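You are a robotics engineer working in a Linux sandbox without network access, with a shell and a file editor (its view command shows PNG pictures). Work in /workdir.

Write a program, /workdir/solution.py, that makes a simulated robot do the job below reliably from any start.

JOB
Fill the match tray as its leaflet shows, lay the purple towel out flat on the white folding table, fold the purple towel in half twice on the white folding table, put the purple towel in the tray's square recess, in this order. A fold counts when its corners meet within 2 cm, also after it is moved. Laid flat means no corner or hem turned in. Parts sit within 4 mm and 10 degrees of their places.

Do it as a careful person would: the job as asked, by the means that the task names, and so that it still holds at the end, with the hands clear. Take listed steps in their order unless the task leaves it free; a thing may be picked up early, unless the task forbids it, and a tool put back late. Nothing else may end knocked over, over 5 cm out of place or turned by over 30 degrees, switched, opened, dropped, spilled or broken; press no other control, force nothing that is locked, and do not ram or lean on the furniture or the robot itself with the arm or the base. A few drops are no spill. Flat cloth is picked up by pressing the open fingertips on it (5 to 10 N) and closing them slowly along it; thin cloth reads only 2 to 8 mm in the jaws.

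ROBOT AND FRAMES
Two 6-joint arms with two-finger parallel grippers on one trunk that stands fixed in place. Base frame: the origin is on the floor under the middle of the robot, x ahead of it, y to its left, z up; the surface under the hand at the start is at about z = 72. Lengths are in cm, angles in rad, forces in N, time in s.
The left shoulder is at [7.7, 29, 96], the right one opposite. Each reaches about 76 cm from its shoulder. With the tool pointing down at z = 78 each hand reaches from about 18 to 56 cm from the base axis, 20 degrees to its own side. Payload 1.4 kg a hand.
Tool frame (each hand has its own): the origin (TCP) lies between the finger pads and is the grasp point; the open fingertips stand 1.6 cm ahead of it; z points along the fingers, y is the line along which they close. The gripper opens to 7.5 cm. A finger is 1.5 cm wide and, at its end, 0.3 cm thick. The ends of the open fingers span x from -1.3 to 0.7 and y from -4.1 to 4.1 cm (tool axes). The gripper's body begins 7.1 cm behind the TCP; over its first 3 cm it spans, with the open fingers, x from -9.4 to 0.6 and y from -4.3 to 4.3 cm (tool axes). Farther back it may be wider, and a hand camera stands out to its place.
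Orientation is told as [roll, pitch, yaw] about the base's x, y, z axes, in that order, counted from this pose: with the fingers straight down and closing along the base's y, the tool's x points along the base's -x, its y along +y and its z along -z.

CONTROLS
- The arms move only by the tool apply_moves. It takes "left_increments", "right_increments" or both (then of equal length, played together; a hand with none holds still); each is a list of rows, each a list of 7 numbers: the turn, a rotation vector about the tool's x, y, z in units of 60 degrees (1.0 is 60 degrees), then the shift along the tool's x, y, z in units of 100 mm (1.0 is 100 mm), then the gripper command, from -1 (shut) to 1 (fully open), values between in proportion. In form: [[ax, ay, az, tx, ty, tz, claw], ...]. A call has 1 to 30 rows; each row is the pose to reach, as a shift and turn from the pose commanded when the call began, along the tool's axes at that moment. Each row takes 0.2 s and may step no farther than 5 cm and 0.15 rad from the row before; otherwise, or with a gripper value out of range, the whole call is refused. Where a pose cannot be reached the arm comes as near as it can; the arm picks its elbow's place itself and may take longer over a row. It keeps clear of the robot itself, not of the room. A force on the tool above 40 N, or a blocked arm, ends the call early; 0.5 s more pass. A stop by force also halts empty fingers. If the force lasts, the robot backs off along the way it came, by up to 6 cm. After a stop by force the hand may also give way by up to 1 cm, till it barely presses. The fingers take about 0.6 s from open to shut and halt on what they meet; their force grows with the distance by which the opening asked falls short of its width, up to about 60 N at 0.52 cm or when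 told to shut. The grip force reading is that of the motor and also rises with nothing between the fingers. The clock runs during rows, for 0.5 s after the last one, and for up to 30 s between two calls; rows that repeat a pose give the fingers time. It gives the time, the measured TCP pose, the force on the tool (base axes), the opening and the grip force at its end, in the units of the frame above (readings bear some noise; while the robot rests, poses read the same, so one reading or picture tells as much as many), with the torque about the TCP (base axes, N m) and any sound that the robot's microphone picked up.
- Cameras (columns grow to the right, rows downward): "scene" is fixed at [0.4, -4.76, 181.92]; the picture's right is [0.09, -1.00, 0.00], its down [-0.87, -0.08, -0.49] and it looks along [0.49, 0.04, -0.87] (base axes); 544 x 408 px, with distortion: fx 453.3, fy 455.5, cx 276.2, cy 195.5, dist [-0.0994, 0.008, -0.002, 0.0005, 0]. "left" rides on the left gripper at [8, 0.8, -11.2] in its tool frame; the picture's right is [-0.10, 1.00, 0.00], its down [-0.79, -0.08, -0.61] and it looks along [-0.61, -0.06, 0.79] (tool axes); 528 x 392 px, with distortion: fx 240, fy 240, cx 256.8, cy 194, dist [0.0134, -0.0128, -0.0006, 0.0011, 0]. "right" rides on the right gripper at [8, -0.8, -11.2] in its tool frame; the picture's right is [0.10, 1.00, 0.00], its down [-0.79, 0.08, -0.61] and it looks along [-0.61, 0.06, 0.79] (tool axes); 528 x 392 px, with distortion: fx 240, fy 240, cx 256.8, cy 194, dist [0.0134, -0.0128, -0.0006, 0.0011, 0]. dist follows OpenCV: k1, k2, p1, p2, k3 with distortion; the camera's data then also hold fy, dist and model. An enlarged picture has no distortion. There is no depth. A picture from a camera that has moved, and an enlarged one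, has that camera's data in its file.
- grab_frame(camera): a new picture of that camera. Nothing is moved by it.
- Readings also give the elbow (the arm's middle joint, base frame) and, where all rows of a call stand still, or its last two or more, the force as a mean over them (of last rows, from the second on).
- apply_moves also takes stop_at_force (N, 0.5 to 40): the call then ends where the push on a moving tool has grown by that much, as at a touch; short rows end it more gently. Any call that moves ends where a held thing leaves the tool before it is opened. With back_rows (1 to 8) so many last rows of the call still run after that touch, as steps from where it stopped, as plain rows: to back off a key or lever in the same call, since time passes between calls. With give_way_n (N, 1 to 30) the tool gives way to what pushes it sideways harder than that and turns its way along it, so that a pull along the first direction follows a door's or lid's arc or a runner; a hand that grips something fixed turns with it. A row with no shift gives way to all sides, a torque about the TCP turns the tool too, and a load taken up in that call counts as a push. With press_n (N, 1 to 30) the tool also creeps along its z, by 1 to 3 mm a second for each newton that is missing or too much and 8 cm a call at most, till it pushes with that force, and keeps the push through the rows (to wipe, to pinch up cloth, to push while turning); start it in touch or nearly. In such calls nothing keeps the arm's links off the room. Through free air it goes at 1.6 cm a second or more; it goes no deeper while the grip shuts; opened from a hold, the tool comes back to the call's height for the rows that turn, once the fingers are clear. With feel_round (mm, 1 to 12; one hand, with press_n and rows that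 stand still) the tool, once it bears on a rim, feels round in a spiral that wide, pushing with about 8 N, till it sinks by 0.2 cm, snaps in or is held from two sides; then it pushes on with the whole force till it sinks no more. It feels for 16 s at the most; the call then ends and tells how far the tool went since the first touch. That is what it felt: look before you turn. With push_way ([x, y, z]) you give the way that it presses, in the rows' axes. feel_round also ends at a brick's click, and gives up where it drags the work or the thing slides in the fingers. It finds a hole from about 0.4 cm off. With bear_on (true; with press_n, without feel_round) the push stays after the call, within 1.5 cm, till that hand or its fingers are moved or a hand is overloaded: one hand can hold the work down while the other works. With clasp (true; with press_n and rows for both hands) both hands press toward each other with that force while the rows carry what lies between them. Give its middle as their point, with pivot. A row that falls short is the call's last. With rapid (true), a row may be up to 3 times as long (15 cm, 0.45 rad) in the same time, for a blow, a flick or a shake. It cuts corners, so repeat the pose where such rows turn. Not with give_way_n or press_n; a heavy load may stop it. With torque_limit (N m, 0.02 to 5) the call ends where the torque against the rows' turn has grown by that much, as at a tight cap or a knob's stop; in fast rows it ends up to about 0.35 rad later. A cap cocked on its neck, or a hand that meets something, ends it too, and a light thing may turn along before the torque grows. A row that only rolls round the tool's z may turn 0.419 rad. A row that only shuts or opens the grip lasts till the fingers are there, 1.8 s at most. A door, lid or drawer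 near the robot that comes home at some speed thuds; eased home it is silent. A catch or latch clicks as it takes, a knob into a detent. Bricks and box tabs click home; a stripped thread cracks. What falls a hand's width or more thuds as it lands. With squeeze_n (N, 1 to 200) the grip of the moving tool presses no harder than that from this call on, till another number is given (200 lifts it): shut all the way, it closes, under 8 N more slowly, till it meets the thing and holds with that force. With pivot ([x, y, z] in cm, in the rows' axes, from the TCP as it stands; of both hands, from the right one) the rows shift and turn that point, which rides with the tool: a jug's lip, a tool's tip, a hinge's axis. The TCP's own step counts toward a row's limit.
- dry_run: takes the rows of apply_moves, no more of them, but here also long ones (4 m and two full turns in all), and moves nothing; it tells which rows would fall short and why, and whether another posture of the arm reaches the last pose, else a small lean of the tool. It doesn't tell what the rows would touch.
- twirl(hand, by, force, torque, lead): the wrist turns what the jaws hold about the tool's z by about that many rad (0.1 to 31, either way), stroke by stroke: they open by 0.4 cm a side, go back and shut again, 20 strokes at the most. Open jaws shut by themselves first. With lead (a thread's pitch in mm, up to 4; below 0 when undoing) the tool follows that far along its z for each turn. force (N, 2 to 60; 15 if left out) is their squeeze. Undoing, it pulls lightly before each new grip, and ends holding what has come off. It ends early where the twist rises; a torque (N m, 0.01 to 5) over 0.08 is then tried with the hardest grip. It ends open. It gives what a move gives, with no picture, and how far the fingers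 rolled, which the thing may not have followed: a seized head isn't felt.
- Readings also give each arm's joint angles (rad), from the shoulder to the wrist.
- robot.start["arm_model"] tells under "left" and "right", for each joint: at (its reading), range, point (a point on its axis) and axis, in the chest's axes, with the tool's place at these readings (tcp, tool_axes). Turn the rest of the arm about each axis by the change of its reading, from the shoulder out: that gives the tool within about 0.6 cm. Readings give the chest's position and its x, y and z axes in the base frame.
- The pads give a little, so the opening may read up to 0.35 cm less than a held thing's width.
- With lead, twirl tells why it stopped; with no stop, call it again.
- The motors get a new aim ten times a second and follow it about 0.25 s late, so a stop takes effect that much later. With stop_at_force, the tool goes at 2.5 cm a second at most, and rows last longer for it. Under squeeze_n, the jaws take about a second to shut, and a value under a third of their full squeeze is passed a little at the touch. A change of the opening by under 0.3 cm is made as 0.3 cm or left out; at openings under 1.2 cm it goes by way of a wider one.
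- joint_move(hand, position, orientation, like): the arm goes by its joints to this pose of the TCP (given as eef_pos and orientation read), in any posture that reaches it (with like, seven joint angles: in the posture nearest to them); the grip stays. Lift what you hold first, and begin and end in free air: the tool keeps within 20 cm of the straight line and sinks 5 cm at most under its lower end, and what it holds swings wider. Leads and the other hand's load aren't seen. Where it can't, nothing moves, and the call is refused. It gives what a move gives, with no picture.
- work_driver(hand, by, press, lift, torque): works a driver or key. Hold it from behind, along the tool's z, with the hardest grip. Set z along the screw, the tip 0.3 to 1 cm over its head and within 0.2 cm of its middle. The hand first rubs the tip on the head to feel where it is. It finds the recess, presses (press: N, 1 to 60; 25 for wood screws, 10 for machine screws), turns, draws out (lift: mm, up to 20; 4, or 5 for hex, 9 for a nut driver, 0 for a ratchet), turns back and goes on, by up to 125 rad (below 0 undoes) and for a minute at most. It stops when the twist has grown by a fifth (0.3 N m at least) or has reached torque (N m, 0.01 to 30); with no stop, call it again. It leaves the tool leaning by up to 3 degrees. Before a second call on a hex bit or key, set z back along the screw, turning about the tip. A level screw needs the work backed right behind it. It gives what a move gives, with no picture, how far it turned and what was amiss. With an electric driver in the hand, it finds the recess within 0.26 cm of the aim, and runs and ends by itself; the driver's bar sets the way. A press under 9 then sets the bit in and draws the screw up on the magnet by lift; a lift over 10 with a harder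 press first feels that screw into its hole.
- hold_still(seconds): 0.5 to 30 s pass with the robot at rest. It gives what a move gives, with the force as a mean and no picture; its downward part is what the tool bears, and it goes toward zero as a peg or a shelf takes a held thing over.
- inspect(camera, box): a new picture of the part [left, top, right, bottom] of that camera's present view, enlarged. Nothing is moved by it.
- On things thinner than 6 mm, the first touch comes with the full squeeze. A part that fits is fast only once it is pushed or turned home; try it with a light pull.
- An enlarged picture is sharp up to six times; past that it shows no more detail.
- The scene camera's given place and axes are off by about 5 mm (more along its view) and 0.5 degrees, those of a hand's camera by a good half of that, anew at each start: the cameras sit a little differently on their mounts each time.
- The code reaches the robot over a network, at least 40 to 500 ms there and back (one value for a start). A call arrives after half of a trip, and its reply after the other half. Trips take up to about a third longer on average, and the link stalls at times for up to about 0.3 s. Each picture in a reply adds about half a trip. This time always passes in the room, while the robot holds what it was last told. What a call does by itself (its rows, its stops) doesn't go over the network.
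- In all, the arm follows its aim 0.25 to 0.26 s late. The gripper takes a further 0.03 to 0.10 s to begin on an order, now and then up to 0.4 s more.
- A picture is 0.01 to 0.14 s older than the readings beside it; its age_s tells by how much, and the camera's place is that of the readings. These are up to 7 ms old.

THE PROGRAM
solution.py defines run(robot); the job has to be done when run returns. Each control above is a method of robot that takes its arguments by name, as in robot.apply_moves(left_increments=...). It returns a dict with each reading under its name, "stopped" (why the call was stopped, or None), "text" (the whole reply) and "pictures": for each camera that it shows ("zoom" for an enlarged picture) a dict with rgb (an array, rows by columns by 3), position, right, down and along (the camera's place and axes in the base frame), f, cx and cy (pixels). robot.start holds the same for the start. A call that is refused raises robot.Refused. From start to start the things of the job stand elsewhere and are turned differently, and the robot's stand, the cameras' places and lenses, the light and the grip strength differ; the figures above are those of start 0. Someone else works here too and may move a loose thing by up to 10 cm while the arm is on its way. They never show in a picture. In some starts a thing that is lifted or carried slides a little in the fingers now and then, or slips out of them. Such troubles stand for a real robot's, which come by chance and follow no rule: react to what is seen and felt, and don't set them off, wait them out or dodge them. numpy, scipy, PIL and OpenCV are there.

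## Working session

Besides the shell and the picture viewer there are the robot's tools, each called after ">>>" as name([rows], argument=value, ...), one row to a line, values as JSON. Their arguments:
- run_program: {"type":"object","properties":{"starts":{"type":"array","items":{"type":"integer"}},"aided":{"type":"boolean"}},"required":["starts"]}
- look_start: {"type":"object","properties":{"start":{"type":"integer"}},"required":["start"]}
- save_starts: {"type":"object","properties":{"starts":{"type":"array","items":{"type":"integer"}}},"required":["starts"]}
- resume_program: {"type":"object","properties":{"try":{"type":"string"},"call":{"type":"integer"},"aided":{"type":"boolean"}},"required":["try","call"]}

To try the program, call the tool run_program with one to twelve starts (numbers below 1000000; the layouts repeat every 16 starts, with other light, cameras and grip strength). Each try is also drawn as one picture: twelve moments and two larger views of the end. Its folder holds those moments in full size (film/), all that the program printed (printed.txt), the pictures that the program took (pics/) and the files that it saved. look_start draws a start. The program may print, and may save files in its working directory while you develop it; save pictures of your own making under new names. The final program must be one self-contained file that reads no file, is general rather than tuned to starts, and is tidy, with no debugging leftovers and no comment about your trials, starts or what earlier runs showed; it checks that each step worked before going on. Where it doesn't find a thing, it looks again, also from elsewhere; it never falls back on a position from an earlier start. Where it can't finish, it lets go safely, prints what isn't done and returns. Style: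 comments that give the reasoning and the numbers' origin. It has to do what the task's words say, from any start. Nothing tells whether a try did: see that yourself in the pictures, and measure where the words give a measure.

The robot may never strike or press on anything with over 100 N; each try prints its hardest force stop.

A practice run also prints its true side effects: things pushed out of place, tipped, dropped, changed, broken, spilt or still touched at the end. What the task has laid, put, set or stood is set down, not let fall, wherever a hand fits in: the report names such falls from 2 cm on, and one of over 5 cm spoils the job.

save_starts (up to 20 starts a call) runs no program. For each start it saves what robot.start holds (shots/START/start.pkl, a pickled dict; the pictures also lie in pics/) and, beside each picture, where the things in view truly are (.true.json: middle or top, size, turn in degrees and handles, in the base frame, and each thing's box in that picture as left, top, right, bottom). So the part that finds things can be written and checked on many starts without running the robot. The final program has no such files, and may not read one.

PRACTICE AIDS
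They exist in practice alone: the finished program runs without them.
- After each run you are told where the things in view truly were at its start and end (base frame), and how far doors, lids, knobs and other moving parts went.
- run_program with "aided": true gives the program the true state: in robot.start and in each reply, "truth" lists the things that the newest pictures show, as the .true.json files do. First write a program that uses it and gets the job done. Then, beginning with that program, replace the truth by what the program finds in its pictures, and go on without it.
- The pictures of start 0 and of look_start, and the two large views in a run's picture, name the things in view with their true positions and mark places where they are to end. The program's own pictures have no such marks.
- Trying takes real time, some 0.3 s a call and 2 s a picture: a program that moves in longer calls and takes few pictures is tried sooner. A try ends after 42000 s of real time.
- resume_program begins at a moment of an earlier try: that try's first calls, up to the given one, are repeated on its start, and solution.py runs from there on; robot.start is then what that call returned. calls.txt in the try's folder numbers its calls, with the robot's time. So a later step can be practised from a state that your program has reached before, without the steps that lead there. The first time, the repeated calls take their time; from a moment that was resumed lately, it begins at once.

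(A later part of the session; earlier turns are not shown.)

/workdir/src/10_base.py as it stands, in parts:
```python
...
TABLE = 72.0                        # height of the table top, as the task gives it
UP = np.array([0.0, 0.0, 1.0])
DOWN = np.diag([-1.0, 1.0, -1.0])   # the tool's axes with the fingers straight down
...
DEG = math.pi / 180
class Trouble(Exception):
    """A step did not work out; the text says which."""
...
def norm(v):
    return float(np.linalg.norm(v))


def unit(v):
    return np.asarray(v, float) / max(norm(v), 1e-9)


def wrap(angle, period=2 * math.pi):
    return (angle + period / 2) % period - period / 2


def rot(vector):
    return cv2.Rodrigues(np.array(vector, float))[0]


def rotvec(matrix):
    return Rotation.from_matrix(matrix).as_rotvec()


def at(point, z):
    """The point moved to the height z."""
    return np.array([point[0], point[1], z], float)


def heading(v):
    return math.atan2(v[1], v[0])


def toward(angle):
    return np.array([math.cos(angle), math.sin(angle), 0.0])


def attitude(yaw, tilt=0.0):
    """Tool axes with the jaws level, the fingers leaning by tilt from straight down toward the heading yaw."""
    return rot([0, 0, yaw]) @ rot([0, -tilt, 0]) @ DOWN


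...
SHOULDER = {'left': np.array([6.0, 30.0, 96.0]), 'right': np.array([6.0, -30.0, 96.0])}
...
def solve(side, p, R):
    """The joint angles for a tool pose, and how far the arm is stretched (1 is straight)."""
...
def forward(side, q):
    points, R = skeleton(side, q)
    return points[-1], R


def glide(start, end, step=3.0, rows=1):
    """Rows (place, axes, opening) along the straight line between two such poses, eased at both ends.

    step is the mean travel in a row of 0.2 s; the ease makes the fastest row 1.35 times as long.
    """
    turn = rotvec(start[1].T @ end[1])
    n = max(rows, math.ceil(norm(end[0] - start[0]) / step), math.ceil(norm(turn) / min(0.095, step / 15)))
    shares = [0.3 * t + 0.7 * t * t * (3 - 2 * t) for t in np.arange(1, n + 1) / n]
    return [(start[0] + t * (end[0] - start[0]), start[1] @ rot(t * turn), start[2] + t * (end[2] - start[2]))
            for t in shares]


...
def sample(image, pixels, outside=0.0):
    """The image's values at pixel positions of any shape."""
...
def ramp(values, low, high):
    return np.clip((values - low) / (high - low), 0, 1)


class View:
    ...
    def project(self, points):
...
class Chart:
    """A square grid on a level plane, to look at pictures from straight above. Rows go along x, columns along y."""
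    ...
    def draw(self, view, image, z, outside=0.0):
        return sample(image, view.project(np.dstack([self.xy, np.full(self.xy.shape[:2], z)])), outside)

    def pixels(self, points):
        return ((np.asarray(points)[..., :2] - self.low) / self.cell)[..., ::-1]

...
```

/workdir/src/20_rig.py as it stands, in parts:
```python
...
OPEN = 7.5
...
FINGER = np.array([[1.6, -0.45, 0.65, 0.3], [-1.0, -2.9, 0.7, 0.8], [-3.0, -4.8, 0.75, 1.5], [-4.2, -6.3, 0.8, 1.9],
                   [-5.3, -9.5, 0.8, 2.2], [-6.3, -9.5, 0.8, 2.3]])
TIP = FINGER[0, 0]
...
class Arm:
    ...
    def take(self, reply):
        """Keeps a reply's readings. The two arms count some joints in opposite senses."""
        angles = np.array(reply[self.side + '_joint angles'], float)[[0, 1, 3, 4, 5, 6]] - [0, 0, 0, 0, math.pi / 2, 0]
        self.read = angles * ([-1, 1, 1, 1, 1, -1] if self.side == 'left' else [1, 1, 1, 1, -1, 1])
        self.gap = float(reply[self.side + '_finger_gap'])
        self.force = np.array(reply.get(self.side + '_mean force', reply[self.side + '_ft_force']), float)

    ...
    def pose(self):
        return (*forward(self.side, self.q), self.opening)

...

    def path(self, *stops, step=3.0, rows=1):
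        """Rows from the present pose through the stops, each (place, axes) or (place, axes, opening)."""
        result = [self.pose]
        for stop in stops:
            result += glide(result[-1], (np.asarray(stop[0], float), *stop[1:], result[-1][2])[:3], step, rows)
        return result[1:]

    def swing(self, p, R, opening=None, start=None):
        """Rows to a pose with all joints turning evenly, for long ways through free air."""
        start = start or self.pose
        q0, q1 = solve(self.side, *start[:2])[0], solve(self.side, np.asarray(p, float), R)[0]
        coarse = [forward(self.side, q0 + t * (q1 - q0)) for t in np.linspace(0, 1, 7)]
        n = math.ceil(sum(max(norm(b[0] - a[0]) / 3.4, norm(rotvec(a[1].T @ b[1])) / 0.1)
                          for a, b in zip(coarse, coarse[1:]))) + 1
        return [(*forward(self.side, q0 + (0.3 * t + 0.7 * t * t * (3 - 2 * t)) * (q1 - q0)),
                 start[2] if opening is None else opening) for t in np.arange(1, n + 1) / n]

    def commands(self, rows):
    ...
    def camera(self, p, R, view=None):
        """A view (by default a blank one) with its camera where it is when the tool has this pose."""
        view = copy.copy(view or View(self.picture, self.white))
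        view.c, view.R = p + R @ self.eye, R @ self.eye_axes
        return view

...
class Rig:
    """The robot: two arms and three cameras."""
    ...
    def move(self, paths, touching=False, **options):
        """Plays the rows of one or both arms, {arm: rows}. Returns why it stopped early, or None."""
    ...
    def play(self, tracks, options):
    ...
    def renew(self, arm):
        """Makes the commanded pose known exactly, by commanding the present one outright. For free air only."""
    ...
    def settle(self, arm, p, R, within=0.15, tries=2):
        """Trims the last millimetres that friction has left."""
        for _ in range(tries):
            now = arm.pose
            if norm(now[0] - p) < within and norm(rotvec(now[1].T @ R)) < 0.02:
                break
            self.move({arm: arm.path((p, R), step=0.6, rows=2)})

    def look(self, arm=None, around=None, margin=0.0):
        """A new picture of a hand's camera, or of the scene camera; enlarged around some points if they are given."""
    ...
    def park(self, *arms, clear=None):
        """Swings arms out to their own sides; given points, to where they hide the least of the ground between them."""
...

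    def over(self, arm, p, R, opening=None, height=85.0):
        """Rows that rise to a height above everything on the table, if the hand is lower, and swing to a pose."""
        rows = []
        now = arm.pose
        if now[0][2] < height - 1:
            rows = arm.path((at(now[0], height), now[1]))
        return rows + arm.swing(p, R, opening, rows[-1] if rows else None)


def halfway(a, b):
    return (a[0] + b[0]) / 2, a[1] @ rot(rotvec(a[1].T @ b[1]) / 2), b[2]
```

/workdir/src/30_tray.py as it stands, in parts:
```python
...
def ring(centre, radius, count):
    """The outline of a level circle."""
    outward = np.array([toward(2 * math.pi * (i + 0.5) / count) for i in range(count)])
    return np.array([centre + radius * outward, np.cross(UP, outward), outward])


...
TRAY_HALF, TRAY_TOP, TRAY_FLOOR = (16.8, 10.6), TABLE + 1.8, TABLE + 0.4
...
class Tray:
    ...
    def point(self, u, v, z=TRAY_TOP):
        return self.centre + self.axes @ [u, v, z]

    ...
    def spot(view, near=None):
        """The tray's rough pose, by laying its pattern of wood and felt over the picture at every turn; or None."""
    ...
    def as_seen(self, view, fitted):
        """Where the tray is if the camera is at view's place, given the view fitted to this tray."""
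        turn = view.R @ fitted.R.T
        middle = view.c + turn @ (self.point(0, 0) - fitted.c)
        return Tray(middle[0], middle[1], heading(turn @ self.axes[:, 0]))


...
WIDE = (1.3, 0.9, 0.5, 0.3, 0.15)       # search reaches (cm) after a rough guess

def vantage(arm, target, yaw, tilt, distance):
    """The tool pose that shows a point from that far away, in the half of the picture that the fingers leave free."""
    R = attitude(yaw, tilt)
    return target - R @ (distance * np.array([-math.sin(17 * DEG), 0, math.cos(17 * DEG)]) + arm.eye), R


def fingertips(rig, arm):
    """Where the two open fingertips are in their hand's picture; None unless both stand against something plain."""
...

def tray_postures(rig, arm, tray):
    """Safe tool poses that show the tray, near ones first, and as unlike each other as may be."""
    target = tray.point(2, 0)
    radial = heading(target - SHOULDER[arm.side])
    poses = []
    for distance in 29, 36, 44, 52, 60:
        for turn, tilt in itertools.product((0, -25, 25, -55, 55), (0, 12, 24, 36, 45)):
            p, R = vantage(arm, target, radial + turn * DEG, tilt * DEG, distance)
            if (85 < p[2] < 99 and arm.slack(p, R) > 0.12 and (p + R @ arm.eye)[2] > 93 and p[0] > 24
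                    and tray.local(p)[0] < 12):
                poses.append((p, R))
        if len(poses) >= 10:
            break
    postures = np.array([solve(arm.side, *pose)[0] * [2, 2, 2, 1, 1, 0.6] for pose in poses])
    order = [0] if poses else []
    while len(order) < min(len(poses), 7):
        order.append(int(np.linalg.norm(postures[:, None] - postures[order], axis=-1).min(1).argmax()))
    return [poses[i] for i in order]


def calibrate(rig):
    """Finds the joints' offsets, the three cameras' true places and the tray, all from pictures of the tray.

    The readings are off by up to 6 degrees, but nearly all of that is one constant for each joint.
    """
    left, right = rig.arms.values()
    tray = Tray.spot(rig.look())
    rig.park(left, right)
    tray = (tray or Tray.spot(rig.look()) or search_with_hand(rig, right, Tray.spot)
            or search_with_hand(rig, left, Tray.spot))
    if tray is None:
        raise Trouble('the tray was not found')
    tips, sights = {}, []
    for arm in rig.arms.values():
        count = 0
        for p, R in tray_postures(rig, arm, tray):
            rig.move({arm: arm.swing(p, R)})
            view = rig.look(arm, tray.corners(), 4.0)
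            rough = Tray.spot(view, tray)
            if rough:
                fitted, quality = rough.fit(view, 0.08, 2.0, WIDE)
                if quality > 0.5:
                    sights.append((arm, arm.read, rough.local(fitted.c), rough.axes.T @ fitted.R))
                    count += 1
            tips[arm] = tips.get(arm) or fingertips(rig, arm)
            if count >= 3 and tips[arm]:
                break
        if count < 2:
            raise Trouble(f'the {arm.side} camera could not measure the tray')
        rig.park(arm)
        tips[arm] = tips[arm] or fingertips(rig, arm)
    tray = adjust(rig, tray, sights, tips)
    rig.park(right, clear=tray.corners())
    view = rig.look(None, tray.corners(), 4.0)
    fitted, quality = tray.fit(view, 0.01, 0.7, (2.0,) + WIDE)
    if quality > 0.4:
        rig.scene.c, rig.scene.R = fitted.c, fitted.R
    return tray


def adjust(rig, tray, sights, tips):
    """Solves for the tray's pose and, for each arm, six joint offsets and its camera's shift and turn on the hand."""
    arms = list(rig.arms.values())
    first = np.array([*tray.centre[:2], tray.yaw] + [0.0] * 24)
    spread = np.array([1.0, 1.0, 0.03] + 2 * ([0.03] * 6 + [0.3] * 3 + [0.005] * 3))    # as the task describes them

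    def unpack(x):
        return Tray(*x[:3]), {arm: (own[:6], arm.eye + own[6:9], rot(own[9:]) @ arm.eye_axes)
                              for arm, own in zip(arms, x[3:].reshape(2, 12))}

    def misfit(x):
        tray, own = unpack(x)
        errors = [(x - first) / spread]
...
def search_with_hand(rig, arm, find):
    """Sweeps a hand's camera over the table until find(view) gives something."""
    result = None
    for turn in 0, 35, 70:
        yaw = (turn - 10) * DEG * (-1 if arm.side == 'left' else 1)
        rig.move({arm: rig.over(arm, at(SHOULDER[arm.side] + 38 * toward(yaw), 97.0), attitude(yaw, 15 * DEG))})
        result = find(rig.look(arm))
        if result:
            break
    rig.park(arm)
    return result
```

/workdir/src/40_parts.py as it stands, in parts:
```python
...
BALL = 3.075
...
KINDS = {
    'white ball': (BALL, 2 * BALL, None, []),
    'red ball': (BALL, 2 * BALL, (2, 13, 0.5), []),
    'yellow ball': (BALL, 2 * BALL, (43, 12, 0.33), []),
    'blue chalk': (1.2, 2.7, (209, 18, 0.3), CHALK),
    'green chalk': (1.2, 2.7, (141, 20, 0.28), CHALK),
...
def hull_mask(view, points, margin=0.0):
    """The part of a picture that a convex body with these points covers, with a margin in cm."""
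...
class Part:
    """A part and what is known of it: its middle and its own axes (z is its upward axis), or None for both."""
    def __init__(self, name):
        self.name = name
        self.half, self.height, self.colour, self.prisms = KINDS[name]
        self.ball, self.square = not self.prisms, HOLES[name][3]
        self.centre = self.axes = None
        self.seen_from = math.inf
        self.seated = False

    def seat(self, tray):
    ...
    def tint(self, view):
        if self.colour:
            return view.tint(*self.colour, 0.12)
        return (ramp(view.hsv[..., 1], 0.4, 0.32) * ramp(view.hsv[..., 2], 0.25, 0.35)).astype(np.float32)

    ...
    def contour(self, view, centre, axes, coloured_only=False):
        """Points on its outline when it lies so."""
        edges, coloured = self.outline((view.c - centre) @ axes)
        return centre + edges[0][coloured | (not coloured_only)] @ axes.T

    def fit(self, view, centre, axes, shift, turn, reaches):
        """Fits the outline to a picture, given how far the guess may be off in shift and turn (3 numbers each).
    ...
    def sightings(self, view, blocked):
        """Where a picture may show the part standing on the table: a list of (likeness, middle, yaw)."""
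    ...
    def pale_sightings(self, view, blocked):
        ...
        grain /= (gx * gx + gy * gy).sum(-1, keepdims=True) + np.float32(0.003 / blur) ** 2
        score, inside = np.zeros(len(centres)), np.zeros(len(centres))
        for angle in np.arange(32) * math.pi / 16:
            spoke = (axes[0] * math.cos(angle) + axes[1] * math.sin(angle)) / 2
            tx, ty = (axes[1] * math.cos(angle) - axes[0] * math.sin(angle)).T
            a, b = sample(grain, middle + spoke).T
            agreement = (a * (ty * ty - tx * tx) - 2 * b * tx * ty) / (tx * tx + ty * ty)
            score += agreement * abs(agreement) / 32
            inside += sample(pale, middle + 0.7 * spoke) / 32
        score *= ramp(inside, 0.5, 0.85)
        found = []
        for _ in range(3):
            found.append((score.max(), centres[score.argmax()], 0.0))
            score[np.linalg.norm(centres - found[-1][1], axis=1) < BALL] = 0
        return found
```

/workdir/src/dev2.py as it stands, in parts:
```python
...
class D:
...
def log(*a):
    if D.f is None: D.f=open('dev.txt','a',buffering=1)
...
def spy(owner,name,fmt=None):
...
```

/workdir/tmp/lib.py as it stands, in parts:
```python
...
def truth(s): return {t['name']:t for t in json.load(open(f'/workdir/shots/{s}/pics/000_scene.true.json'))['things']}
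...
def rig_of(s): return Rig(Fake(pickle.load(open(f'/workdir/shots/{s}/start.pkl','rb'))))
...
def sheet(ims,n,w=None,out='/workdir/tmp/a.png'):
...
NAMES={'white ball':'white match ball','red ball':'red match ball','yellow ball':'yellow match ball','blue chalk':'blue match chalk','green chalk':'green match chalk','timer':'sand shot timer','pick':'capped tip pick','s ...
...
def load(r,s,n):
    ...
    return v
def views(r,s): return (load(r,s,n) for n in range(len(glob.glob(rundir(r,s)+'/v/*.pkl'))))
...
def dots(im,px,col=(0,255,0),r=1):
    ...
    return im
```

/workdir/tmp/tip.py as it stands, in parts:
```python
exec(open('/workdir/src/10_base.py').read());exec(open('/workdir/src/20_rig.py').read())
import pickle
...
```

View /workdir/tmp/a.png

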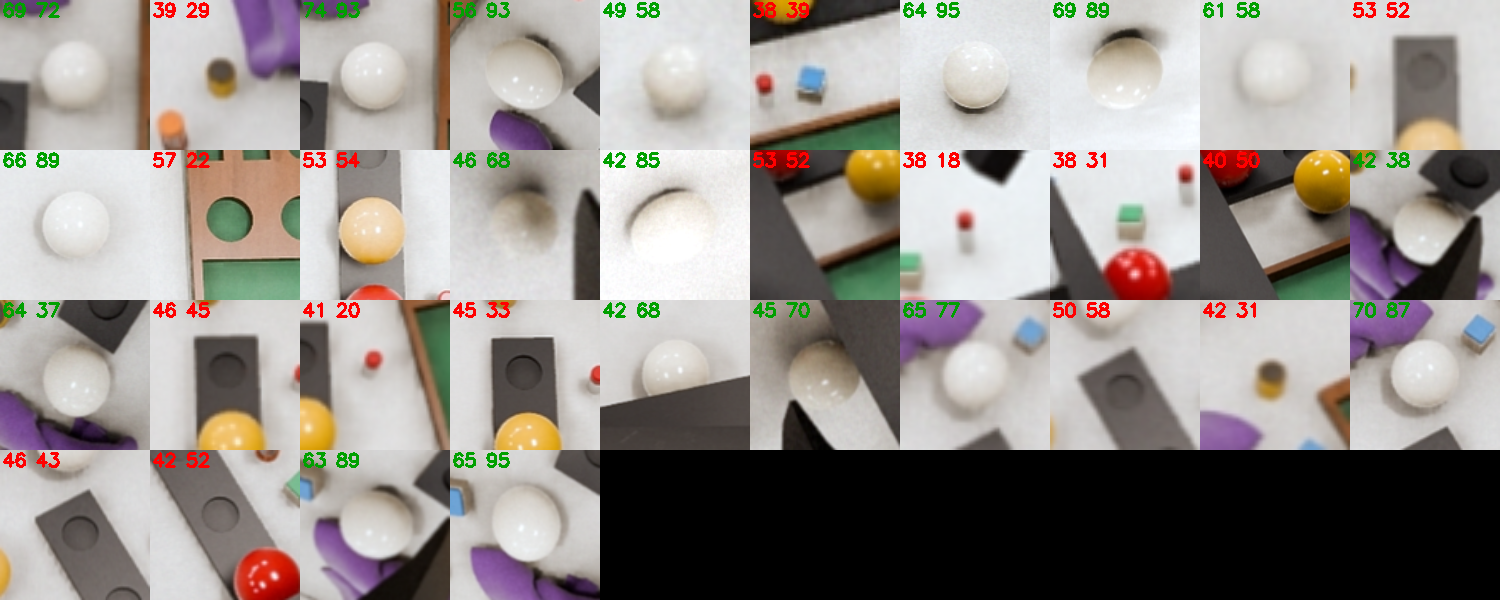

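```bash
cd /workdir && python3 - <<'E'
s=open('src/40_parts.py').read()
s=s.replace("""            inside += sample(pale, middle + 0.7 * spoke) / 32
""","""            inside += (sample(pale, middle + 0.7 * spoke) + sample(pale, middle + 0.25 * spoke)) / 64
""")
s=s.replace("score *= ramp(inside, 0.5, 0.85)","score *= ramp(inside, 0.6, 0.9)")
s=s.replace("""            found.append((score.max(), centres[score.argmax()], 0.0))
            score[np.linalg.norm(centres - found[-1][1], axis=1) < BALL] = 0
""","""            best, place = score.max(), centres[score.argmax()]
            score[np.linalg.norm(centres - place, axis=1) < BALL] = 0
            if best > 0.3:
                centre, _, quality = self.fit(view, place, np.eye(3), [0.5, 0.5, 0.3], [0, 0, 0], (0.5, 0.3, 0.15))
                found.append(((best + quality) / 2, centre, 0.0))
""")
s=s.replace("ramp(view.hsv[..., 2], 0.25, 0.35))","ramp(view.hsv[..., 2], 0.3, 0.4))")
s=s.replace("""        self.seen_from = math.inf
        self.seated = False
""","""        self.likeness, self.refuted = 0.0, []
        self.seated = False
""")
open('src/40_parts.py','w').write(s)

s=open('src/20_rig.py').read()
a=s.index("        \"\"\"Keeps a reply's readings.");b=s.index("        self.gap = float")
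s=s[:a]+'''        """Keeps a reply's readings. The tool's pose has more digits than the joint angles, so they come from it."""
        R = Rotation.from_euler('xyz', reply[self.side + '_orientation']).as_matrix() @ DOWN
        self.read = solve(self.side, np.array(reply[self.side + '_eef_pos'], float), R)[0]
'''+s[b:]
s=s.replace("""        return [(*forward(self.side, q0 + (0.3 * t + 0.7 * t * t * (3 - 2 * t)) * (q1 - q0)),
                 start[2] if opening is None else opening) for t in np.arange(1, n + 1) / n]
""","""        poses = [forward(self.side, q0 + ease(t) * (q1 - q0)) for t in np.arange(1, n + 1) / n]
        floor = min(start[0][2], p[2])
        return [(at(place, max(place[2], floor)), axes, start[2] if opening is None else opening) for place, axes in poses]
""")
a=s.index("    def over(self");b=s.index("def halfway")
s=s[:a]+'''    def over(self, arm, p, R, opening=None, height=85.0):
        """Rows that rise to a height above everything on the table, swing across and come straight down to a pose."""
        def aloft(place, axes):
            stops = [arm.within_reach(at(place, max(place[2], height)), axes)]
            if stops[0][0] < 32 and stops[0][2] < 92:
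                stops.append(np.array([32, *stops[0][1:]]))     # the hand turns only where it can't meet the shelf
            return stops

        start, p = arm.pose, np.asarray(p, float)
        if norm((p - start[0])[:2]) < 3 and norm(rotvec(R.T @ start[1])) < 0.2:
            return arm.path((p, R, start[2] if opening is None else opening))
        rows = arm.path(*[(stop, start[1]) for stop in aloft(*start[:2]) if norm(stop - start[0]) > 1])
        *down, top = [p] + [stop for stop in aloft(p, R) if norm(stop - p) > 0.5]
        rows += arm.swing(top, R, opening, rows[-1] if rows else None)
        for stop in reversed(down):
            rows += glide(rows[-1], (stop, R, rows[-1][2]), 2.5, 2)
        return rows

    def go(self, arm, p, R, opening=None, height=85.0):
        """Takes one arm to a pose by way of free air, after parking the other one."""
        self.park(*(other for other in self.arms.values() if other is not arm))
        self.renew(arm)
        return self.move({arm: self.over(arm, p, R, opening, height)})

    def grip(self, openings, rows=1, **options):
        """Moves only the fingers, {arm: opening}."""
        return self.play({arm: [(*arm.command, opening)] * rows for arm, opening in openings.items()}, options)


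'''+s[b:]
s=s.replace('''    def path(self, *stops''','''    def within_reach(self, p, R):
        """The place, drawn in toward the shoulder if the arm would have to be straight to get there."""
        for _ in range(12):
            if solve(self.side, p, R)[1] > 0.985:
                p = p + 0.5 * unit(at(SHOULDER[self.side] - p, 0))
        return p

    def path(self, *stops''')
open('src/20_rig.py','w').write(s)

s=open('src/10_base.py').read()
s=s.replace("""def glide(start""","""def ease(t):
    return 0.3 * t + 0.7 * t * t * (3 - 2 * t)


def glide(start""")
s=s.replace("""    shares = [0.3 * t + 0.7 * t * t * (3 - 2 * t) for t in np.arange(1, n + 1) / n]
""","").replace("            for t in shares]","            for t in ease(np.arange(1, n + 1) / n)]")
open('src/10_base.py','w').write(s)

s=open('src/30_tray.py').read()
s=s.replace('''def vantage(arm, target, yaw, tilt, distance):
    """The tool pose that shows a point from that far away, in the half of the picture that the fingers leave free."""
    R = attitude(yaw, tilt)
    return target - R @ (distance * np.array([-math.sin(17 * DEG), 0, math.cos(17 * DEG)]) + arm.eye), R
''','''def vantage(arm, target, yaw, tilt, distance, off_axis=17 * DEG):
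    """The tool pose that shows a point from that far away; by default where the fingers leave the picture free."""
    R = attitude(yaw, tilt)
    return target - R @ (distance * np.array([-math.sin(off_axis), 0, math.cos(off_axis)]) + arm.eye), R


def bare_table(view):
    """A chart of the table, and on it how far (cm) each place is from anything that is not plain, white table."""
    chart = Chart((10, -70), (75, 80), 0.5)
    bare = (view.hsv[..., 2] > 0.55) & (view.hsv[..., 1] < 0.2) & (view.hidden == 0)
    bare = np.pad(chart.draw(view, bare.astype(np.float32), TABLE) > 0.6, 1).astype(np.uint8)
    return chart, cv2.distanceTransform(bare, cv2.DIST_L2, 5)[1:-1, 1:-1] * chart.cell
''')
a=s.index("def tray_postures")
s=s[:a]+'''def measure_fingertips(rig, arm, chart, room):
    """Holds the open fingers over the barest stretches of table until their tips have been measured."""
    options = []
    for turn, reach, tilt in itertools.product(range(-70, 71, 10), range(34, 66, 4), (0, 20)):
        target = at(SHOULDER[arm.side] + reach * toward(turn * DEG), TABLE)
        p, R = vantage(arm, target, turn * DEG, tilt * DEG, 29 + tilt / 2, 30 * DEG)
        if arm.slack(p, R) > 0.1 and p[0] > 27:
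            behind = [target + k * (8 + tilt / 8) * R[:, 1] for k in (-1, 1)]
            options.append((min(sample(room, chart.pixels(behind)).min(), 8) - 0.02 * reach, p, R))
    options.sort(key=lambda option: -option[0])
    for _, p, R in options[:12:3]:
        rig.go(arm, p, R, OPEN)
        tips = fingertips(rig, arm)
        if tips:
            return tips
    return None


'''+s[a:]
a=s.index("    left, right = rig.arms.values()\n    tray = Tray.spot");b=s.index("def adjust")
s=s[:a]+'''    left, right = rig.arms.values()
    tray = Tray.spot(rig.look())
    rig.park(left, right, clear=tray and tray.corners())
    overview = rig.look()
    tray = (Tray.spot(overview) or tray or search_with_hand(rig, right, Tray.spot)
            or search_with_hand(rig, left, Tray.spot))
    if tray is None:
        raise Trouble('the tray was not found')
    scene = rig.look(None, tray.corners(), 4.0)
    fitted, scene_quality = tray.fit(scene, 0.01, 0.7, WIDE)
    if scene_quality > 0.4:
        tray = tray.as_seen(scene, fitted)
    tips, sights = {}, []
    for arm in left, right:
        tips[arm] = measure_fingertips(rig, arm, *bare_table(overview))
        count = 0
        for p, R in tray_postures(rig, arm, tray):
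            rig.go(arm, p, R)
            view = rig.look(arm, tray.corners(), 4.0)
            rough = Tray.spot(view, tray)
            if rough:
                fitted, quality = rough.fit(view, 0.08, 2.0, WIDE)
                if quality > 0.5:
                    sights.append((arm, arm.read, rough.local(fitted.c), rough.axes.T @ fitted.R))
                    count += 1
            if count == 3:
                break
        if count < 2:
            raise Trouble(f'the {arm.side} camera could not measure the tray')
    tray = adjust(rig, tray, sights, tips)
    fitted, quality = tray.fit(scene, 0.01, 0.7, WIDE)
    if quality > 0.4:
        rig.scene.c, rig.scene.R = fitted.c, fitted.R
    return tray


'''+s[b:]
s=s.replace("spread = np.array([1.0, 1.0, 0.03] +","spread = np.array([0.9, 0.9, 0.009] +")
s=s.replace("""        rig.move({arm: rig.over(arm, at(SHOULDER[arm.side] + 38 * toward(yaw), 97.0), attitude(yaw, 15 * DEG))})
        result = find(rig.look(arm))
        if result:
            break
    rig.park(arm)
    return result
""","""        rig.go(arm, at(SHOULDER[arm.side] + 38 * toward(yaw), 97.0), attitude(yaw, 15 * DEG))
        result = find(rig.look(arm))
        if result:
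            break
    return result
""")
open('src/30_tray.py','w').write(s)
E
cat > src/50_fill.py <<'E'


# ------------------------------------------------------------------------------------- what stands on the table

SHELF = np.array([[-8.0, -45.0, 80.5], [16.0, 45.0, 88.5]])     # the robot's own shelf, measured in side views
LEAFLET = 28.0      # the leaflet's foot lies this far along the tray from its middle, and it leans away from there


def purple(view):
    return view.tint(282, 30, 0.17, 0.1)


def gripper_points(arm, opening):
    """Points all over the outside of the fingers, the gripper's body, the wrist and the camera, in the tool's axes."""
    points = []
    for z in np.arange(TIP, FINGER[-1, 0], -0.75):
        low, high, thick = (np.interp(-z, -FINGER[:, 0], FINGER[:, i]) for i in (1, 2, 3))
        points += [(x, sign * (opening / 2 + y), z) for x in np.linspace(low, high, 2 + int((high - low) / 1.5))
                   for y in (0, thick) for sign in (-1, 1)]
    points += itertools.product(np.linspace(-9.4, 0.7, 5), np.linspace(-5, 5, 5), (-6.5, -9.0))
    points += [(-4.4 + 3.6 * d[0], 3.6 * d[1], z) for d in ring(np.zeros(3), 1, 8)[0] for z in (-12, -16, -20)]
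    points += [(x, 0, -11.8) for x in (1, 3, 5)]
    points += itertools.product((7.2, 10.4), np.sign(arm.eye[1]) * 0.8 + np.array([-1.6, 1.6]), (-10.5, -13.7))
    return np.array(points)


def outside_box(points, low, high):
    return np.linalg.norm(np.maximum(np.maximum(low - points, points - high), 0), axis=-1)


class Table:
    """The tray, the parts and the towel, as last seen."""

    def __init__(self, rig, tray):
        self.rig, self.tray, self.first_tray = rig, tray, tray
        self.parts = [Part(name) for name in KINDS]
        self.towel = np.zeros((0, 2))
        self.chart = self.room = None

    def holds(self, place):
        """Whether a place is in front of the robot and of the leaflet, and within either arm's reach."""
        return (place[0] > 12 and self.first_tray.local(place)[0] < LEAFLET
                and min(norm((place - shoulder)[:2]) for shoulder in SHOULDER.values()) < 72)

    def covered(self, view, parts, margin=0.25):
        """Where the robot or one of these parts covers a picture."""
        mask = view.hidden.copy()
        for part in parts:
            if part.centre is not None:
                mask |= hull_mask(view, part.contour(view, part.centre, part.axes), margin)
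        return mask

    def note(self, view):
        """Takes in where a picture shows the parts that are not in the tray yet."""
        corners = self.tray.corners()
        tray = hull_mask(view, np.r_[corners, corners - 1.8 * UP], 0.7)
        for part in sorted(self.parts, key=lambda part: not (part.ball and part.colour)):
            if part.seated:
                continue
            # A sliver of a ball has the colour of the pick or the shaper; wood and felt have those of three parts.
            others = [other for other in self.parts if other is not part and (other.seated or other.ball and other.colour)]
            blocked = self.covered(view, others, 0.5)
            if part.name in ('green chalk', 'timer', 'shaper'):
                blocked |= tray
            for likeness, centre, yaw in sorted(part.sightings(view, blocked), key=lambda seen: -seen[0]):
                if likeness > 0.45 and self.holds(centre) and all(norm(centre - no) > 1.5 for no in part.refuted):
                    same = part.centre is not None and norm(centre - part.centre) < 3
                    if likeness > min(part.likeness - 0.1 * same, 0.7):
                        part.centre, part.axes, part.likeness = centre, rot([0, 0, yaw]), likeness
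                    break

    def overview(self):
        """Parks the arms and takes in the table from the scene camera, with the towel and the bare ground."""
        rig = self.rig
        area = np.array([self.tray.point(u, v, TABLE) for u in (-20, LEAFLET) for v in (10, 52)])
        rig.park(*rig.arms.values(), clear=area)
        whole = rig.look()
        self.chart, self.room = bare_table(whole)
        self.towel = self.chart.xy[::3, ::3][self.chart.draw(whole, purple(whole), TABLE + 1.5)[::3, ::3] > 0.5]
        self.note(rig.look(None, area, 2.0))
        return whole

    def search(self, wanted):
        """Looks from one place after another until all the wanted parts have been seen clearly."""
        def found():
            return all(part.likeness > 0.6 for part in wanted)

        whole = self.overview()
        if not found():
            self.note(whole)
        for u, v in (-9, 25), (10, 25), (-9, 43), (12, 43), (-5, 0), (10, 0), (0, 62):
            target = self.tray.point(u, v, TABLE)
            for arm in sorted(self.rig.arms.values(), key=lambda arm: norm(target - SHOULDER[arm.side])):
                poses = [vantage(arm, target, heading(target - SHOULDER[arm.side]) + turn * DEG, tilt * DEG, 34)
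                         for turn in (0, 30, -30) for tilt in (5, 15, 25, 35)]
                poses = [(p, R) for p, R in poses if arm.slack(p, R) > 0.1 and p[0] > 22 and (p + R @ arm.eye)[2] > 94]
                if poses and not found():
                    self.rig.go(arm, *poses[0])
                    self.note(self.rig.look(arm))

    def clearance(self, points, skip=None, ground=True):
        """How near some points come to the parts (but skip), the shelf, the leaflet and, with ground, tray and table."""
        u, v, z = self.first_tray.local(points).T
        gaps = [outside_box(points, *SHELF), np.maximum(LEAFLET + 0.6 * (z - TABLE) - u, abs(v - 10) - 24)]
        if ground:
            half = np.array([*TRAY_HALF, 0])
            gaps += [z - TABLE - 0.3, outside_box(self.tray.local(points), -half, half + TRAY_TOP * UP)]
        for part in self.parts:
            if part is not skip and part.centre is not None:
                own = (points - part.centre) @ part.axes
                if part.ball:
                    gaps.append(np.linalg.norm(own, axis=1) - BALL)
                else:
                    beside = np.hypot(own[:, 0], own[:, 1]) - part.half * (1.3 if part.square else 1)
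                    gaps.append(np.hypot(np.maximum(beside, 0), np.maximum(abs(own[:, 2]) - part.height / 2, 0)))
        return min(gap.min() for gap in gaps)

    def measure_tray(self, view, carried=(), reaches=(0.6, 0.35, 0.2, 0.12)):
        """Fits the tray in a hand's picture, leaving out what the parts hide. Returns the fitted view, or None."""
        view = copy.copy(view)
        view.hidden = self.covered(view, [part for part in self.parts if part.seated] + list(carried), 0.35)
        fitted, quality = self.tray.fit(view, 0.006, 0.4, reaches)
        return fitted if quality > 0.45 else None

    def update_tray(self, arm, carried=()):
        """Finds the tray again from above, also if it has been moved; the parts in it go along."""
        for attempt in range(3):
            view = self.rig.look(arm)
            fitted = self.measure_tray(view, carried, (1.0, 0.6, 0.35, 0.2))
            tray = self.tray.as_seen(view, fitted) if fitted else Tray.spot(self.rig.look() if attempt else view, self.tray)
            if tray:
                self.tray = tray
                for part in self.parts:
                    if part.seated:
                        part.centre, part.axes = part.seat(tray), tray.axes
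            if fitted:
                return
        raise Trouble('the tray could not be found again')


# ---------------------------------------------------------------------------------------------- filling the tray

TILTS = np.array([-30, -15, 0, 8, 15, 22, 28, 34]) * DEG
SQUEEZE = 30.0      # N; some ten times a ball's weight, and gentle enough for the chalk's card box


def jaws_for(part):
    """The opening that takes a part in with 8 mm to spare on each side."""
    return min(OPEN, 2 * part.half + 1.6)


def hand_for(part, centre, R):
    """Where the TCP must be to hold an upright part or a ball with its middle there."""
    if part.ball:
        return centre - R @ [-0.3, 0, 0.5]
    # The fingertips take the top 1.2 to 2.2 cm only, so that they stay above the tray when the part is down in it.
    depth = min(part.height - 2.05, 1.6)
    return centre + (part.height / 2 - depth) * UP - R @ [0, 0, 1.2]


def hover_for(part):
    """How far above its grasp the hand waits and looks: with the fingertips 2 cm over the part."""
    return 6.5 if part.ball else 4.0


def stances(table, arm, part, centre, yaws, tilts, seating=False):
    """The ways in which an arm can hold a part at a place, as (cost, yaw, tilt), the best first."""
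    points = gripper_points(arm, 2 * part.half + 0.9 if seating else jaws_for(part))
    radial, result = heading(centre - SHOULDER[arm.side]), []
    for yaw, tilt in itertools.product(yaws, tilts):
        R = attitude(yaw, tilt)
        p = hand_for(part, centre, R)
        slack = min(arm.slack(p, R), arm.slack(p + hover_for(part) * UP, R))
        if slack < 0.04:
            continue
        body = p + points @ R.T
        room = min(table.clearance(body, part, not seating), table.clearance(body + hover_for(part) / 2 * UP, part),
                   table.clearance(body + hover_for(part) * UP, part))
        if room < 0.25:
            continue
        sight = np.linspace(centre, p + R @ arm.eye + (0 if seating else hover_for(part)) * UP, 12)[2:]
        tips = body[points[:, 2] > 0, :2]
        towel = np.linalg.norm(table.towel[:, None] - tips, axis=-1).min(initial=9)
        result.append((2 * abs(tilt - 13 * DEG) + 0.25 * abs(wrap(yaw - radial)) + 4 * max(0, 0.3 - slack)
                       + 2 * max(0, 1.1 - room) + 0.6 * max(0, 1.3 - table.clearance(sight, part, False))
                       + 0.4 * max(0, 2.5 - towel), yaw, tilt))
    return sorted(result)


def yaws_for(part, axes):
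    """The headings of the hand that suit a part: square to the chalk's faces, any for round things."""
    return heading(axes[:, 0]) + np.arange(0, 360, 90 if part.square else 15) * DEG


def best_moves(table, part, start, goals):
    """The cheapest way to carry a part from start to one of the goals, each (middle, axes, whether it is the seat).

    An upright part must keep its lean in the jaws, so the hand needs the same tilt at both ends.
    Returns (cost, arm, axes of the hand at the start, the goal, axes of the hand there), or None.
    """
    options = []
    for arm in table.rig.arms.values():
        takes = stances(table, arm, part, start[0], yaws_for(part, start[1]), TILTS)
        for goal in goals if takes else []:
            puts = stances(table, arm, part, goal[0], yaws_for(part, goal[1]), TILTS, goal[2])
            for tilt in TILTS:
                take = next((t for t in takes if t[2] == tilt), None)
                put = next((t for t in puts if part.ball or t[2] == tilt), None)
                if take and put:
                    options.append((take[0] + put[0], arm, attitude(*take[1:]), goal, attitude(*put[1:])))
    return min(options, key=lambda option: option[0], default=None)


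def plan(table, part):
    """How to take a part to its seat, or else to a free place from which that can be done."""
    seat = (part.seat(table.tray), table.tray.axes, True)
    direct = best_moves(table, part, (part.centre, part.axes), [seat])
    if direct and (direct[0] < 4 or part.ball):
        return direct
    places = [at(xy, TABLE + part.height / 2) for xy in table.chart.xy[::6, ::6][table.room[::6, ::6] > 3.5]]
    places = [place for place in places if table.holds(place) and place[0] > 27 and table.clearance(place[None] + UP, part) > 1
              and table.clearance(place[None], part, False) > 5 and norm(place - part.centre) > 3]
    places.sort(key=lambda place: max(norm(place - seat[0]), norm(place - part.centre)) + place[0] / 2)
    options = [direct] if direct else []
    for place in places[:30:3]:
        goal = (place, rot([0, 0, heading(place - SHOULDER['right'])]), False)
        onward = best_moves(table, part, goal[:2], [seat])
        first = onward and best_moves(table, part, (part.centre, part.axes), [goal])
        if first:
            options.append((first[0] + onward[0] + 1, *first[1:]))
        if len(options) >= 3:
            break
    if not options:
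        raise Trouble(f'no arm can carry the {part.name} to its place')
    return min(options, key=lambda option: option[0])


def close_look(table, arm, part):
    """Measures a part from the hand that hovers over it. Returns whether it is where it was expected."""
    expected = part.centre
    part.likeness = min(part.likeness, 0.5)
    table.note(table.rig.look(arm))
    if norm(part.centre - expected) > 2.5:
        return False
    view = table.rig.look(arm, [part.centre], part.height / 2 + 2.0)
    on_rest = 0.5 if part.ball else 0.12    # a ball may lie 7 mm higher, on its rest
    centre, axes, quality = part.fit(view, part.centre, part.axes, [1, 1, on_rest], [0, 0, 0.3 * part.square],
                                     (0.9, 0.5, 0.25, 0.12))
    if quality < 0.45:
        part.refuted.append(expected)
        part.centre, part.likeness = None, 0.0
        return False
    part.centre, part.axes, part.likeness = centre, axes, 0.9
    return True


def in_hand(arm, part, view, hold, slide=0.15):
    """Where a held part sits in the tool's axes now, given where it sat before; None if it isn't seen there."""
    local = arm.camera(np.zeros(3), np.eye(3), view)
    for shift, swivel, reaches in (slide, 0.02, (0.35, 0.2, 0.1)), (0.6, 0.2, (1.0, 0.6, 0.3, 0.1)):
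        centre, axes, quality = part.fit(local, *hold, [shift, 0.05, shift], [0.005, swivel, 0.005], reaches)
        if quality > 0.5:
            return centre, axes
    return None


def take_part(table, arm, part, R):
    """Picks a part up. Returns its pose in the tool's axes, or None if it has to be looked for again."""
    rig = table.rig
    if rig.go(arm, hand_for(part, part.centre, R) + hover_for(part) * UP, R, jaws_for(part)):
        return None
    if not close_look(table, arm, part):
        return None
    if part.square:
        R = rot([0, 0, wrap(heading(part.axes[:, 0]) - heading(R[:, 1]), math.pi / 2)]) @ R
    p = hand_for(part, part.centre, R)
    if rig.move({arm: arm.path((p + (hover_for(part) - 1.5) * UP, R), (p, R), step=1.3, rows=2)}):
        return None
    rig.settle(arm, p, R)
    p, R, _ = arm.pose
    hold = (part.centre - p) @ R * [1, 0, 1], R.T @ part.axes
    if part.square:
        hold = hold[0], R.T @ rot([0, 0, heading(R[:, 1])])     # the jaws turn it square to themselves
    rig.grip({arm: 0.0}, 2, squeeze_n=SQUEEZE)
    if abs(arm.gap + 0.1 - 2 * part.half) > 0.4:
        let_go(rig, arm, jaws_for(part), hover_for(part))
        return None
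    stopped = rig.move({arm: arm.path((p + 2.5 * UP, R), step=1.0)})
    if stopped or not holding(arm, part):
        let_go(rig, arm, jaws_for(part), hover_for(part))
        return None
    return hold


def holding(arm, part):
    return abs(arm.gap + 0.1 - 2 * part.half) < 0.5


def let_go(rig, arm, opening, rise):
    rig.grip({arm: opening})
    p, R, _ = arm.pose
    rig.move({arm: arm.path((arm.within_reach(p + rise * UP, R), R), step=1.6)})
    rig.renew(arm)


def upright(part, hold, R, axes):
    """The tool's axes, turned a little so that the held part stands upright and, if square, square to these axes."""
    if part.ball:
        return R
    R = rot(np.cross(R @ hold[1][:, 2], UP)) @ R
    if part.square:
        R = rot([0, 0, wrap(heading(axes[:, 0]) - heading(R @ hold[1][:, 0]), math.pi / 2)]) @ R
    return R


def aim(table, arm, part, hold):
    """One enlarged picture of the held part and the tray around its seat.

    Returns the part's pose in the tool's axes and the seat's place and axes as this hand sees them, or None.
    """
    seat = part.seat(table.tray)
    p, R, _ = arm.pose
    view = table.rig.look(arm, [seat - part.height / 2 * UP, p + R @ hold[0]], 5.0)
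    hold = in_hand(arm, part, view, hold)
    if hold is None:
        return None
    part.centre, part.axes = p + R @ hold[0], R @ hold[1]
    fitted = table.measure_tray(view, [part])
    if fitted is None:
        return None
    turn = view.R @ fitted.R.T
    return hold, view.c + turn @ (seat - fitted.c), turn @ table.tray.axes


def seat_part(table, arm, part, hold, R):
    """Sets a held part into its hole and lets go. Returns None when done, else why not (the part is still held)."""
    rig = table.rig
    seat, axes = part.seat(table.tray), table.tray.axes
    # A pocket is 1.4 cm deep and only 1 mm wider than its part on each side, so the part is lined up just over the
    # rim, by pictures that show both. A ball has 2 cm of room in its hole and centres itself.
    rim = 0.0 if part.ball else TRAY_TOP - TRAY_FLOOR
    for i, height in enumerate((2.0,) if part.ball else (2.0, 0.6, 0.4, 0.4, 0.4, 0.4)):
        R = upright(part, hold, R, axes)
        p = seat + (rim + height) * UP - R @ hold[0]
        if rig.move({arm: arm.path((p, R), step=2.0 if i == 0 else 0.6, rows=2)}):
            return 'stopped'
        seen = aim(table, arm, part, hold)
        if seen is None:
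            return 'not seen'
        hold, seat, axes = seen
        if i and norm((part.centre - seat)[:2]) < 0.05 + 0.015 * i:
            break
    R = arm.pose[1]
    p = seat + (0.1 if part.ball else 0.25) * UP - R @ hold[0]
    rig.move({arm: arm.path((p, R), step=0.4)}, touching=True)
    if arm.pose[0][2] > p[2] + 0.55 and not part.ball:
        rig.move({arm: [arm.pose] * 5}, touching=True, press_n=6, feel_round=4, push_way=(-UP @ R).tolist())
        if arm.pose[0][2] > p[2] + 0.55:
            return 'blocked'
    let_go(rig, arm, min(OPEN, 2 * part.half + 0.9), hover_for(part) + 1)
    return None


def check_seated(table, arm, part):
    """Looks at a part from the hand above it: it is seated if its outline fits within 3.5 mm of its place."""
    seat = part.seat(table.tray)
    part.centre, part.axes = seat, table.tray.axes
    view = table.rig.look(arm, [seat], 6.0)
    fitted = table.measure_tray(view, [part])
    centre, axes, quality = part.fit(copy.copy(view) if fitted is None else with_camera(view, fitted), seat, part.axes,
                                     [0.5, 0.5, 0.05], [0, 0, 0.1 * part.square], (0.5, 0.3, 0.15))
    part.seated = quality > 0.35 and norm((centre - seat)[:2]) < 0.35
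    return part.seated


def with_camera(view, other):
    view = copy.copy(view)
    view.c, view.R = other.c, other.R
    return view


def set_down(table, arm, part, hold, centre, R):
    """Stands a held part on the table."""
    rig = table.rig
    R = upright(part, hold, R, R @ hold[1])
    p = centre - R @ hold[0]
    rig.go(arm, p + 2 * UP, R)
    rig.move({arm: arm.path((p - 0.1 * UP, R), step=0.5)}, touching=True)
    part.centre, part.axes = arm.pose[0] + arm.pose[1] @ hold[0], rot([0, 0, heading(R[:, 1])])
    let_go(rig, arm, jaws_for(part), hover_for(part))


def fetch(table, part):
    """One attempt to bring a part nearer to its seat."""
    rig = table.rig
    if part.centre is None:
        table.search([part])
        if part.centre is None:
            part.refuted.clear()
            return
    _, arm, R_take, (goal, _, seating), R_put = plan(table, part)
    hold = take_part(table, arm, part, R_take)
    if hold is None:
        return
    if not seating:
        set_down(table, arm, part, hold, goal, R_put)
        return
    origin = part.centre
    for _ in range(3):
        rig.go(arm, arm.within_reach(at(hand_for(part, part.seat(table.tray), R_put), 85.0), R_put), R_put)
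        if not holding(arm, part):
            part.centre, part.likeness = None, 0.0
            return
        p, R, _ = arm.pose
        part.centre, part.axes = p + R @ hold[0], R @ hold[1]
        table.update_tray(arm, [part])
        if seat_part(table, arm, part, hold, R_put) is None:
            if not check_seated(table, arm, part):
                part.centre, part.likeness = None, 0.0
            return
    set_down(table, arm, part, hold, origin, R_take)


def fill_tray(table):
    table.search(table.parts)
    for part in table.parts:
        for _ in range(7):
            if not part.seated:
                fetch(table, part)
        if not part.seated:
            raise Trouble(f'the {part.name} is not in its place')
E
cat >> src/dev2.py <<'E'
def _terr(part,c):
    t=D.truth.get(NAMES[part.name]); return None if t is None or c is None else np.array(c)-t['centre']
spy(G,'plan',lambda r,t,p:[p.name,'cost',r[0],r[1].side,'take yaw/tilt',heading(-r[2][:,0])/DEG,math.asin(r[2][2,0]*-1)/DEG,'seat' if r[3][2] else r[3][0],'put',heading(-r[4][:,0])/DEG,math.asin(r[4][2,0]*-1)/DEG])
spy(G,'close_look',lambda r,t,a,p:[r,p.centre,'vs truth',_terr(p,p.centre)])
spy(G,'take_part',lambda r,t,a,p,R:[r and r[0],'gap',a.gap])
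spy(G,'aim',lambda r,t,a,p,h:[r and ('hold',r[0][0],'lean',np.cross(p.axes[:,2],UP)[:2]/DEG,'off',p.centre-r[1]),'true off',_trueoff(p),'F',a.force])
spy(G,'seat_part',lambda r,t,a,p,*k:[r])
spy(G,'check_seated',lambda r,t,a,p:[r,'true off',_trueoff(p),D.truth.get(NAMES[p.name],{}).get('tilt')])
spy(Table,'search',lambda r,t,w:[[(p.name,round(p.likeness,2),None if p.centre is None else round(norm(_terr(p,p.centre)[:2]),1) if _terr(p,p.centre) is not None else '?') for p in w]])
def _trueoff(p):
    T=D.truth.get('wooden match tray');t=D.truth.get(NAMES[p.name])
    return None if not(T and t) else np.array(t['centre'])-p.seat(Tray(*T['centre'][:2],(T['yaw']+90)*DEG))
_play=Rig.play
def _p(self,tracks,options):
    r=_play(self,tracks,options)
    if 'feel_round' in options: log('FEEL',D.last['text'][:400].replace('\n',' | '))
    return r
Rig.play=_p
_pfit=Part.fit
def _pf(self,view,c,ax,*a):
    r=_pfit(self,view,c,ax,*a)
    if _sys._getframe(1).f_code.co_name!='pale_sightings': log('   pfit',self.name,'q',r[2],'d',r[0]-c)
    return r
Part.fit=_pf
E
cat > tmp/e5.py <<'E'

def run(robot):
    rig=Rig(robot)
    try:
        tray=calibrate(rig)
        table=Table(rig,tray)
        fill_tray(table)
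        rig.park(*rig.arms.values()); rig.look()
        print('ok')
    except Exception:
        log(_tb.format_exc()); print('error')
E
cat > tmp/t7.py <<'E'
exec(open('/workdir/tmp/lib.py').read())
for s in range(16):
    rig=rig_of(s);T=truth(s);tt=T['wooden match tray'];tray=Tray(*tt['centre'][:2],(tt['yaw']+90)*DEG);tb=Table(rig,tray)
    v=rig.scene;tb.chart,tb.room=bare_table(v);tb.towel=tb.chart.xy[::3,::3][tb.chart.draw(v,purple(v),73.5)[::3,::3]>.5]
    for p in tb.parts: t=T[NAMES[p.name]];p.centre=np.array(t['centre']);p.axes=rot([0,0,t['yaw']*DEG])
    o='%2d '%s;t0=time.time()
    for p in tb.parts:
        try:
            r=plan(tb,p);o+='%s %s%.1f %d/%d>%d%s|'%(p.name[:2],r[1].side[0],r[0],heading(-r[2][:,0])/DEG,round(math.asin(-r[2][2,0])/DEG),heading(-r[4][:,0])/DEG,'' if r[3][2] else ' RELAY(%d,%d)'%tuple(r[3][0][:2]))
        except Trouble as e: o+=p.name[:2]+' NONE|'
        p.centre,p.axes,p.seated=p.seat(tray),tray.axes,True
    print(o,round(time.time()-t0,1))
E
python3 tmp/t7.py
```

```text
 0 wh r0.2 24/15>14|re r1.0 135/22>59|ye r0.4 45/15>-59|bl r0.5 36/8>0|gr r0.6 24/15>90|ti r1.3 53/28>-45|pi r0.6 33/15>90|sh r1.8 49/28>75| 1.6
 1 wh r0.3 52/15>0|re r0.4 46/15>-59|ye r0.3 30/15>-59|bl r0.5 69/8>0|gr r0.6 16/15>90|ti r0.5 84/15>-45|pi r0.7 7/8>-59|sh r0.4 47/15>-59| 1.6
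 2 wh l0.6 15/15>-14|re l2.7 0/15>-14|ye NONE|bl l2.2 -73/34>-45|gr NONE|ti NONE|pi NONE|sh NONE| 6.1
 3 wh r0.4 70/22>29|re r2.5 0/-15>59|ye r0.4 60/15>59|bl NONE|gr r2.3 42/28>90|ti l1.8 -43/15>-58 RELAY(28,-7)|pi r0.7 88/15>90|sh r0.4 55/15>-59| 3.6
 4 wh r0.2 21/15>14|re r1.0 135/22>59|ye r0.4 45/15>-59|bl r0.6 99/8>0|gr r0.8 47/8>90|ti r0.4 52/15>-45|pi r0.7 70/15>90|sh r0.4 23/15>-59| 1.8
 5 wh r0.2 15/15>0|re r1.9 44/-30>-59|ye r0.4 48/15>-59|bl r5.4 -37/-30>90|gr r0.7 60/8>-90|ti r0.3 21/15>-45|pi r0.7 45/8>-59|sh r0.4 10/15>-59| 2.0
 6 wh r0.2 29/15>14|re r0.4 65/15>59|ye r0.4 45/15>-59|bl r0.6 84/8>0|gr r0.6 49/15>90|ti r0.3 47/15>-45|pi r0.6 19/15>90|sh r0.4 51/15>-59| 1.8
 7 wh r1.9 -6/-30>0|re NONE|ye r0.4 49/15>-59|bl r0.6 31/15>90|gr r0.6 44/15>90|ti r0.3 40/15>-45|pi r0.7 25/8>-59|sh r0.4 26/15>-59| 5.1
 8 wh r0.6 52/28>0|re r1.9 44/-30>-59|ye r0.3 20/15>-59|bl r1.1 6/8>0|gr r0.8 116/15>90|ti r0.3 18/15>-45|pi r0.8 56/8>-59|sh r0.4 52/15>-59| 1.5
 9 wh r0.2 45/15>14|re r1.5 90/15>59|ye r0.4 45/15>-59|bl r0.7 93/8>0|gr r0.7 -9/15>90|ti r1.3 45/28>-45|pi r0.6 53/15>90|sh r2.0 -15/28>75| 1.6
10 wh r0.2 46/15>14|re r0.5 72/15>59|ye r0.6 56/22>-59|bl r0.8 101/8>0|gr r1.3 -79/8>90|ti r0.3 16/15>-45|pi r0.6 41/15>90|sh r0.4 35/15>-59| 1.6
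11 wh r0.2 44/15>29|re NONE|ye r0.4 59/15>59|bl r1.0 52/22>90|gr r1.4 85/15>90|ti r0.3 42/15>45|pi r0.6 32/15>90|sh r0.5 33/15>-59| 4.4
12 wh r0.2 22/15>0|re r1.9 16/-30>-59|ye r0.3 35/15>-59|bl r0.5 22/8>0|gr r1.5 -74/15>90|ti r0.3 15/15>-45|pi r0.7 62/8>-59|sh r0.4 -19/15>-59| 1.5
13 wh r0.2 29/15>14|re r0.4 58/15>59|ye r0.4 45/15>-59|bl r1.5 82/15>90|gr r0.7 70/15>90|ti r0.4 31/15>-45|pi r0.6 20/15>90|sh r0.4 31/15>-59| 1.6
14 wh r0.2 28/15>14|re r0.4 59/15>59|ye r0.4 52/15>-59|bl r0.5 52/8>0|gr r0.6 54/15>90|ti r0.4 11/15>-45|pi r0.6 42/15>90|sh r0.6 70/15>-59| 1.7
15 wh r0.2 27/15>0|re r0.4 42/15>-59|ye r0.3 27/15>-59|bl r0.5 22/8>0|gr r2.0 21/22>90|ti r1.2 13/22>-45|pi r0.7 53/15>90|sh r0.4 46/15>-59| 1.5
```

```bash
cd /workdir && cat > tmp/t8.py <<'E'
exec(open('/workdir/tmp/lib.py').read())
def draw(v):
    im=np.clip(v.rgb[:,:,::-1]**.55*250,0,255).astype('u1').copy()
    for z in SHELF[:,2]:
        dots(im,v.project(np.array([(16,y,z) for y in np.arange(-45,45.1,1.5) if (np.array([16,y,z])-v.c)@v.R[:,2]>2]).reshape(-1,3)))
        dots(im,v.project(np.array([(x,-45,z) for x in np.arange(-8,16.1,1.5) if (np.array([x,-45,z])-v.c)@v.R[:,2]>2]).reshape(-1,3)))
    return im
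ims=[draw(rig_of(s).scene) for s in (2,5,9)]+[draw(load(7,7,n)) for n in (33,35)]+[draw(v) for v in views(7,3) if v.tag=='survey'][:1]
sheet(ims,3)
E
python3 tmp/t8.py
```

```text
(no output)
```

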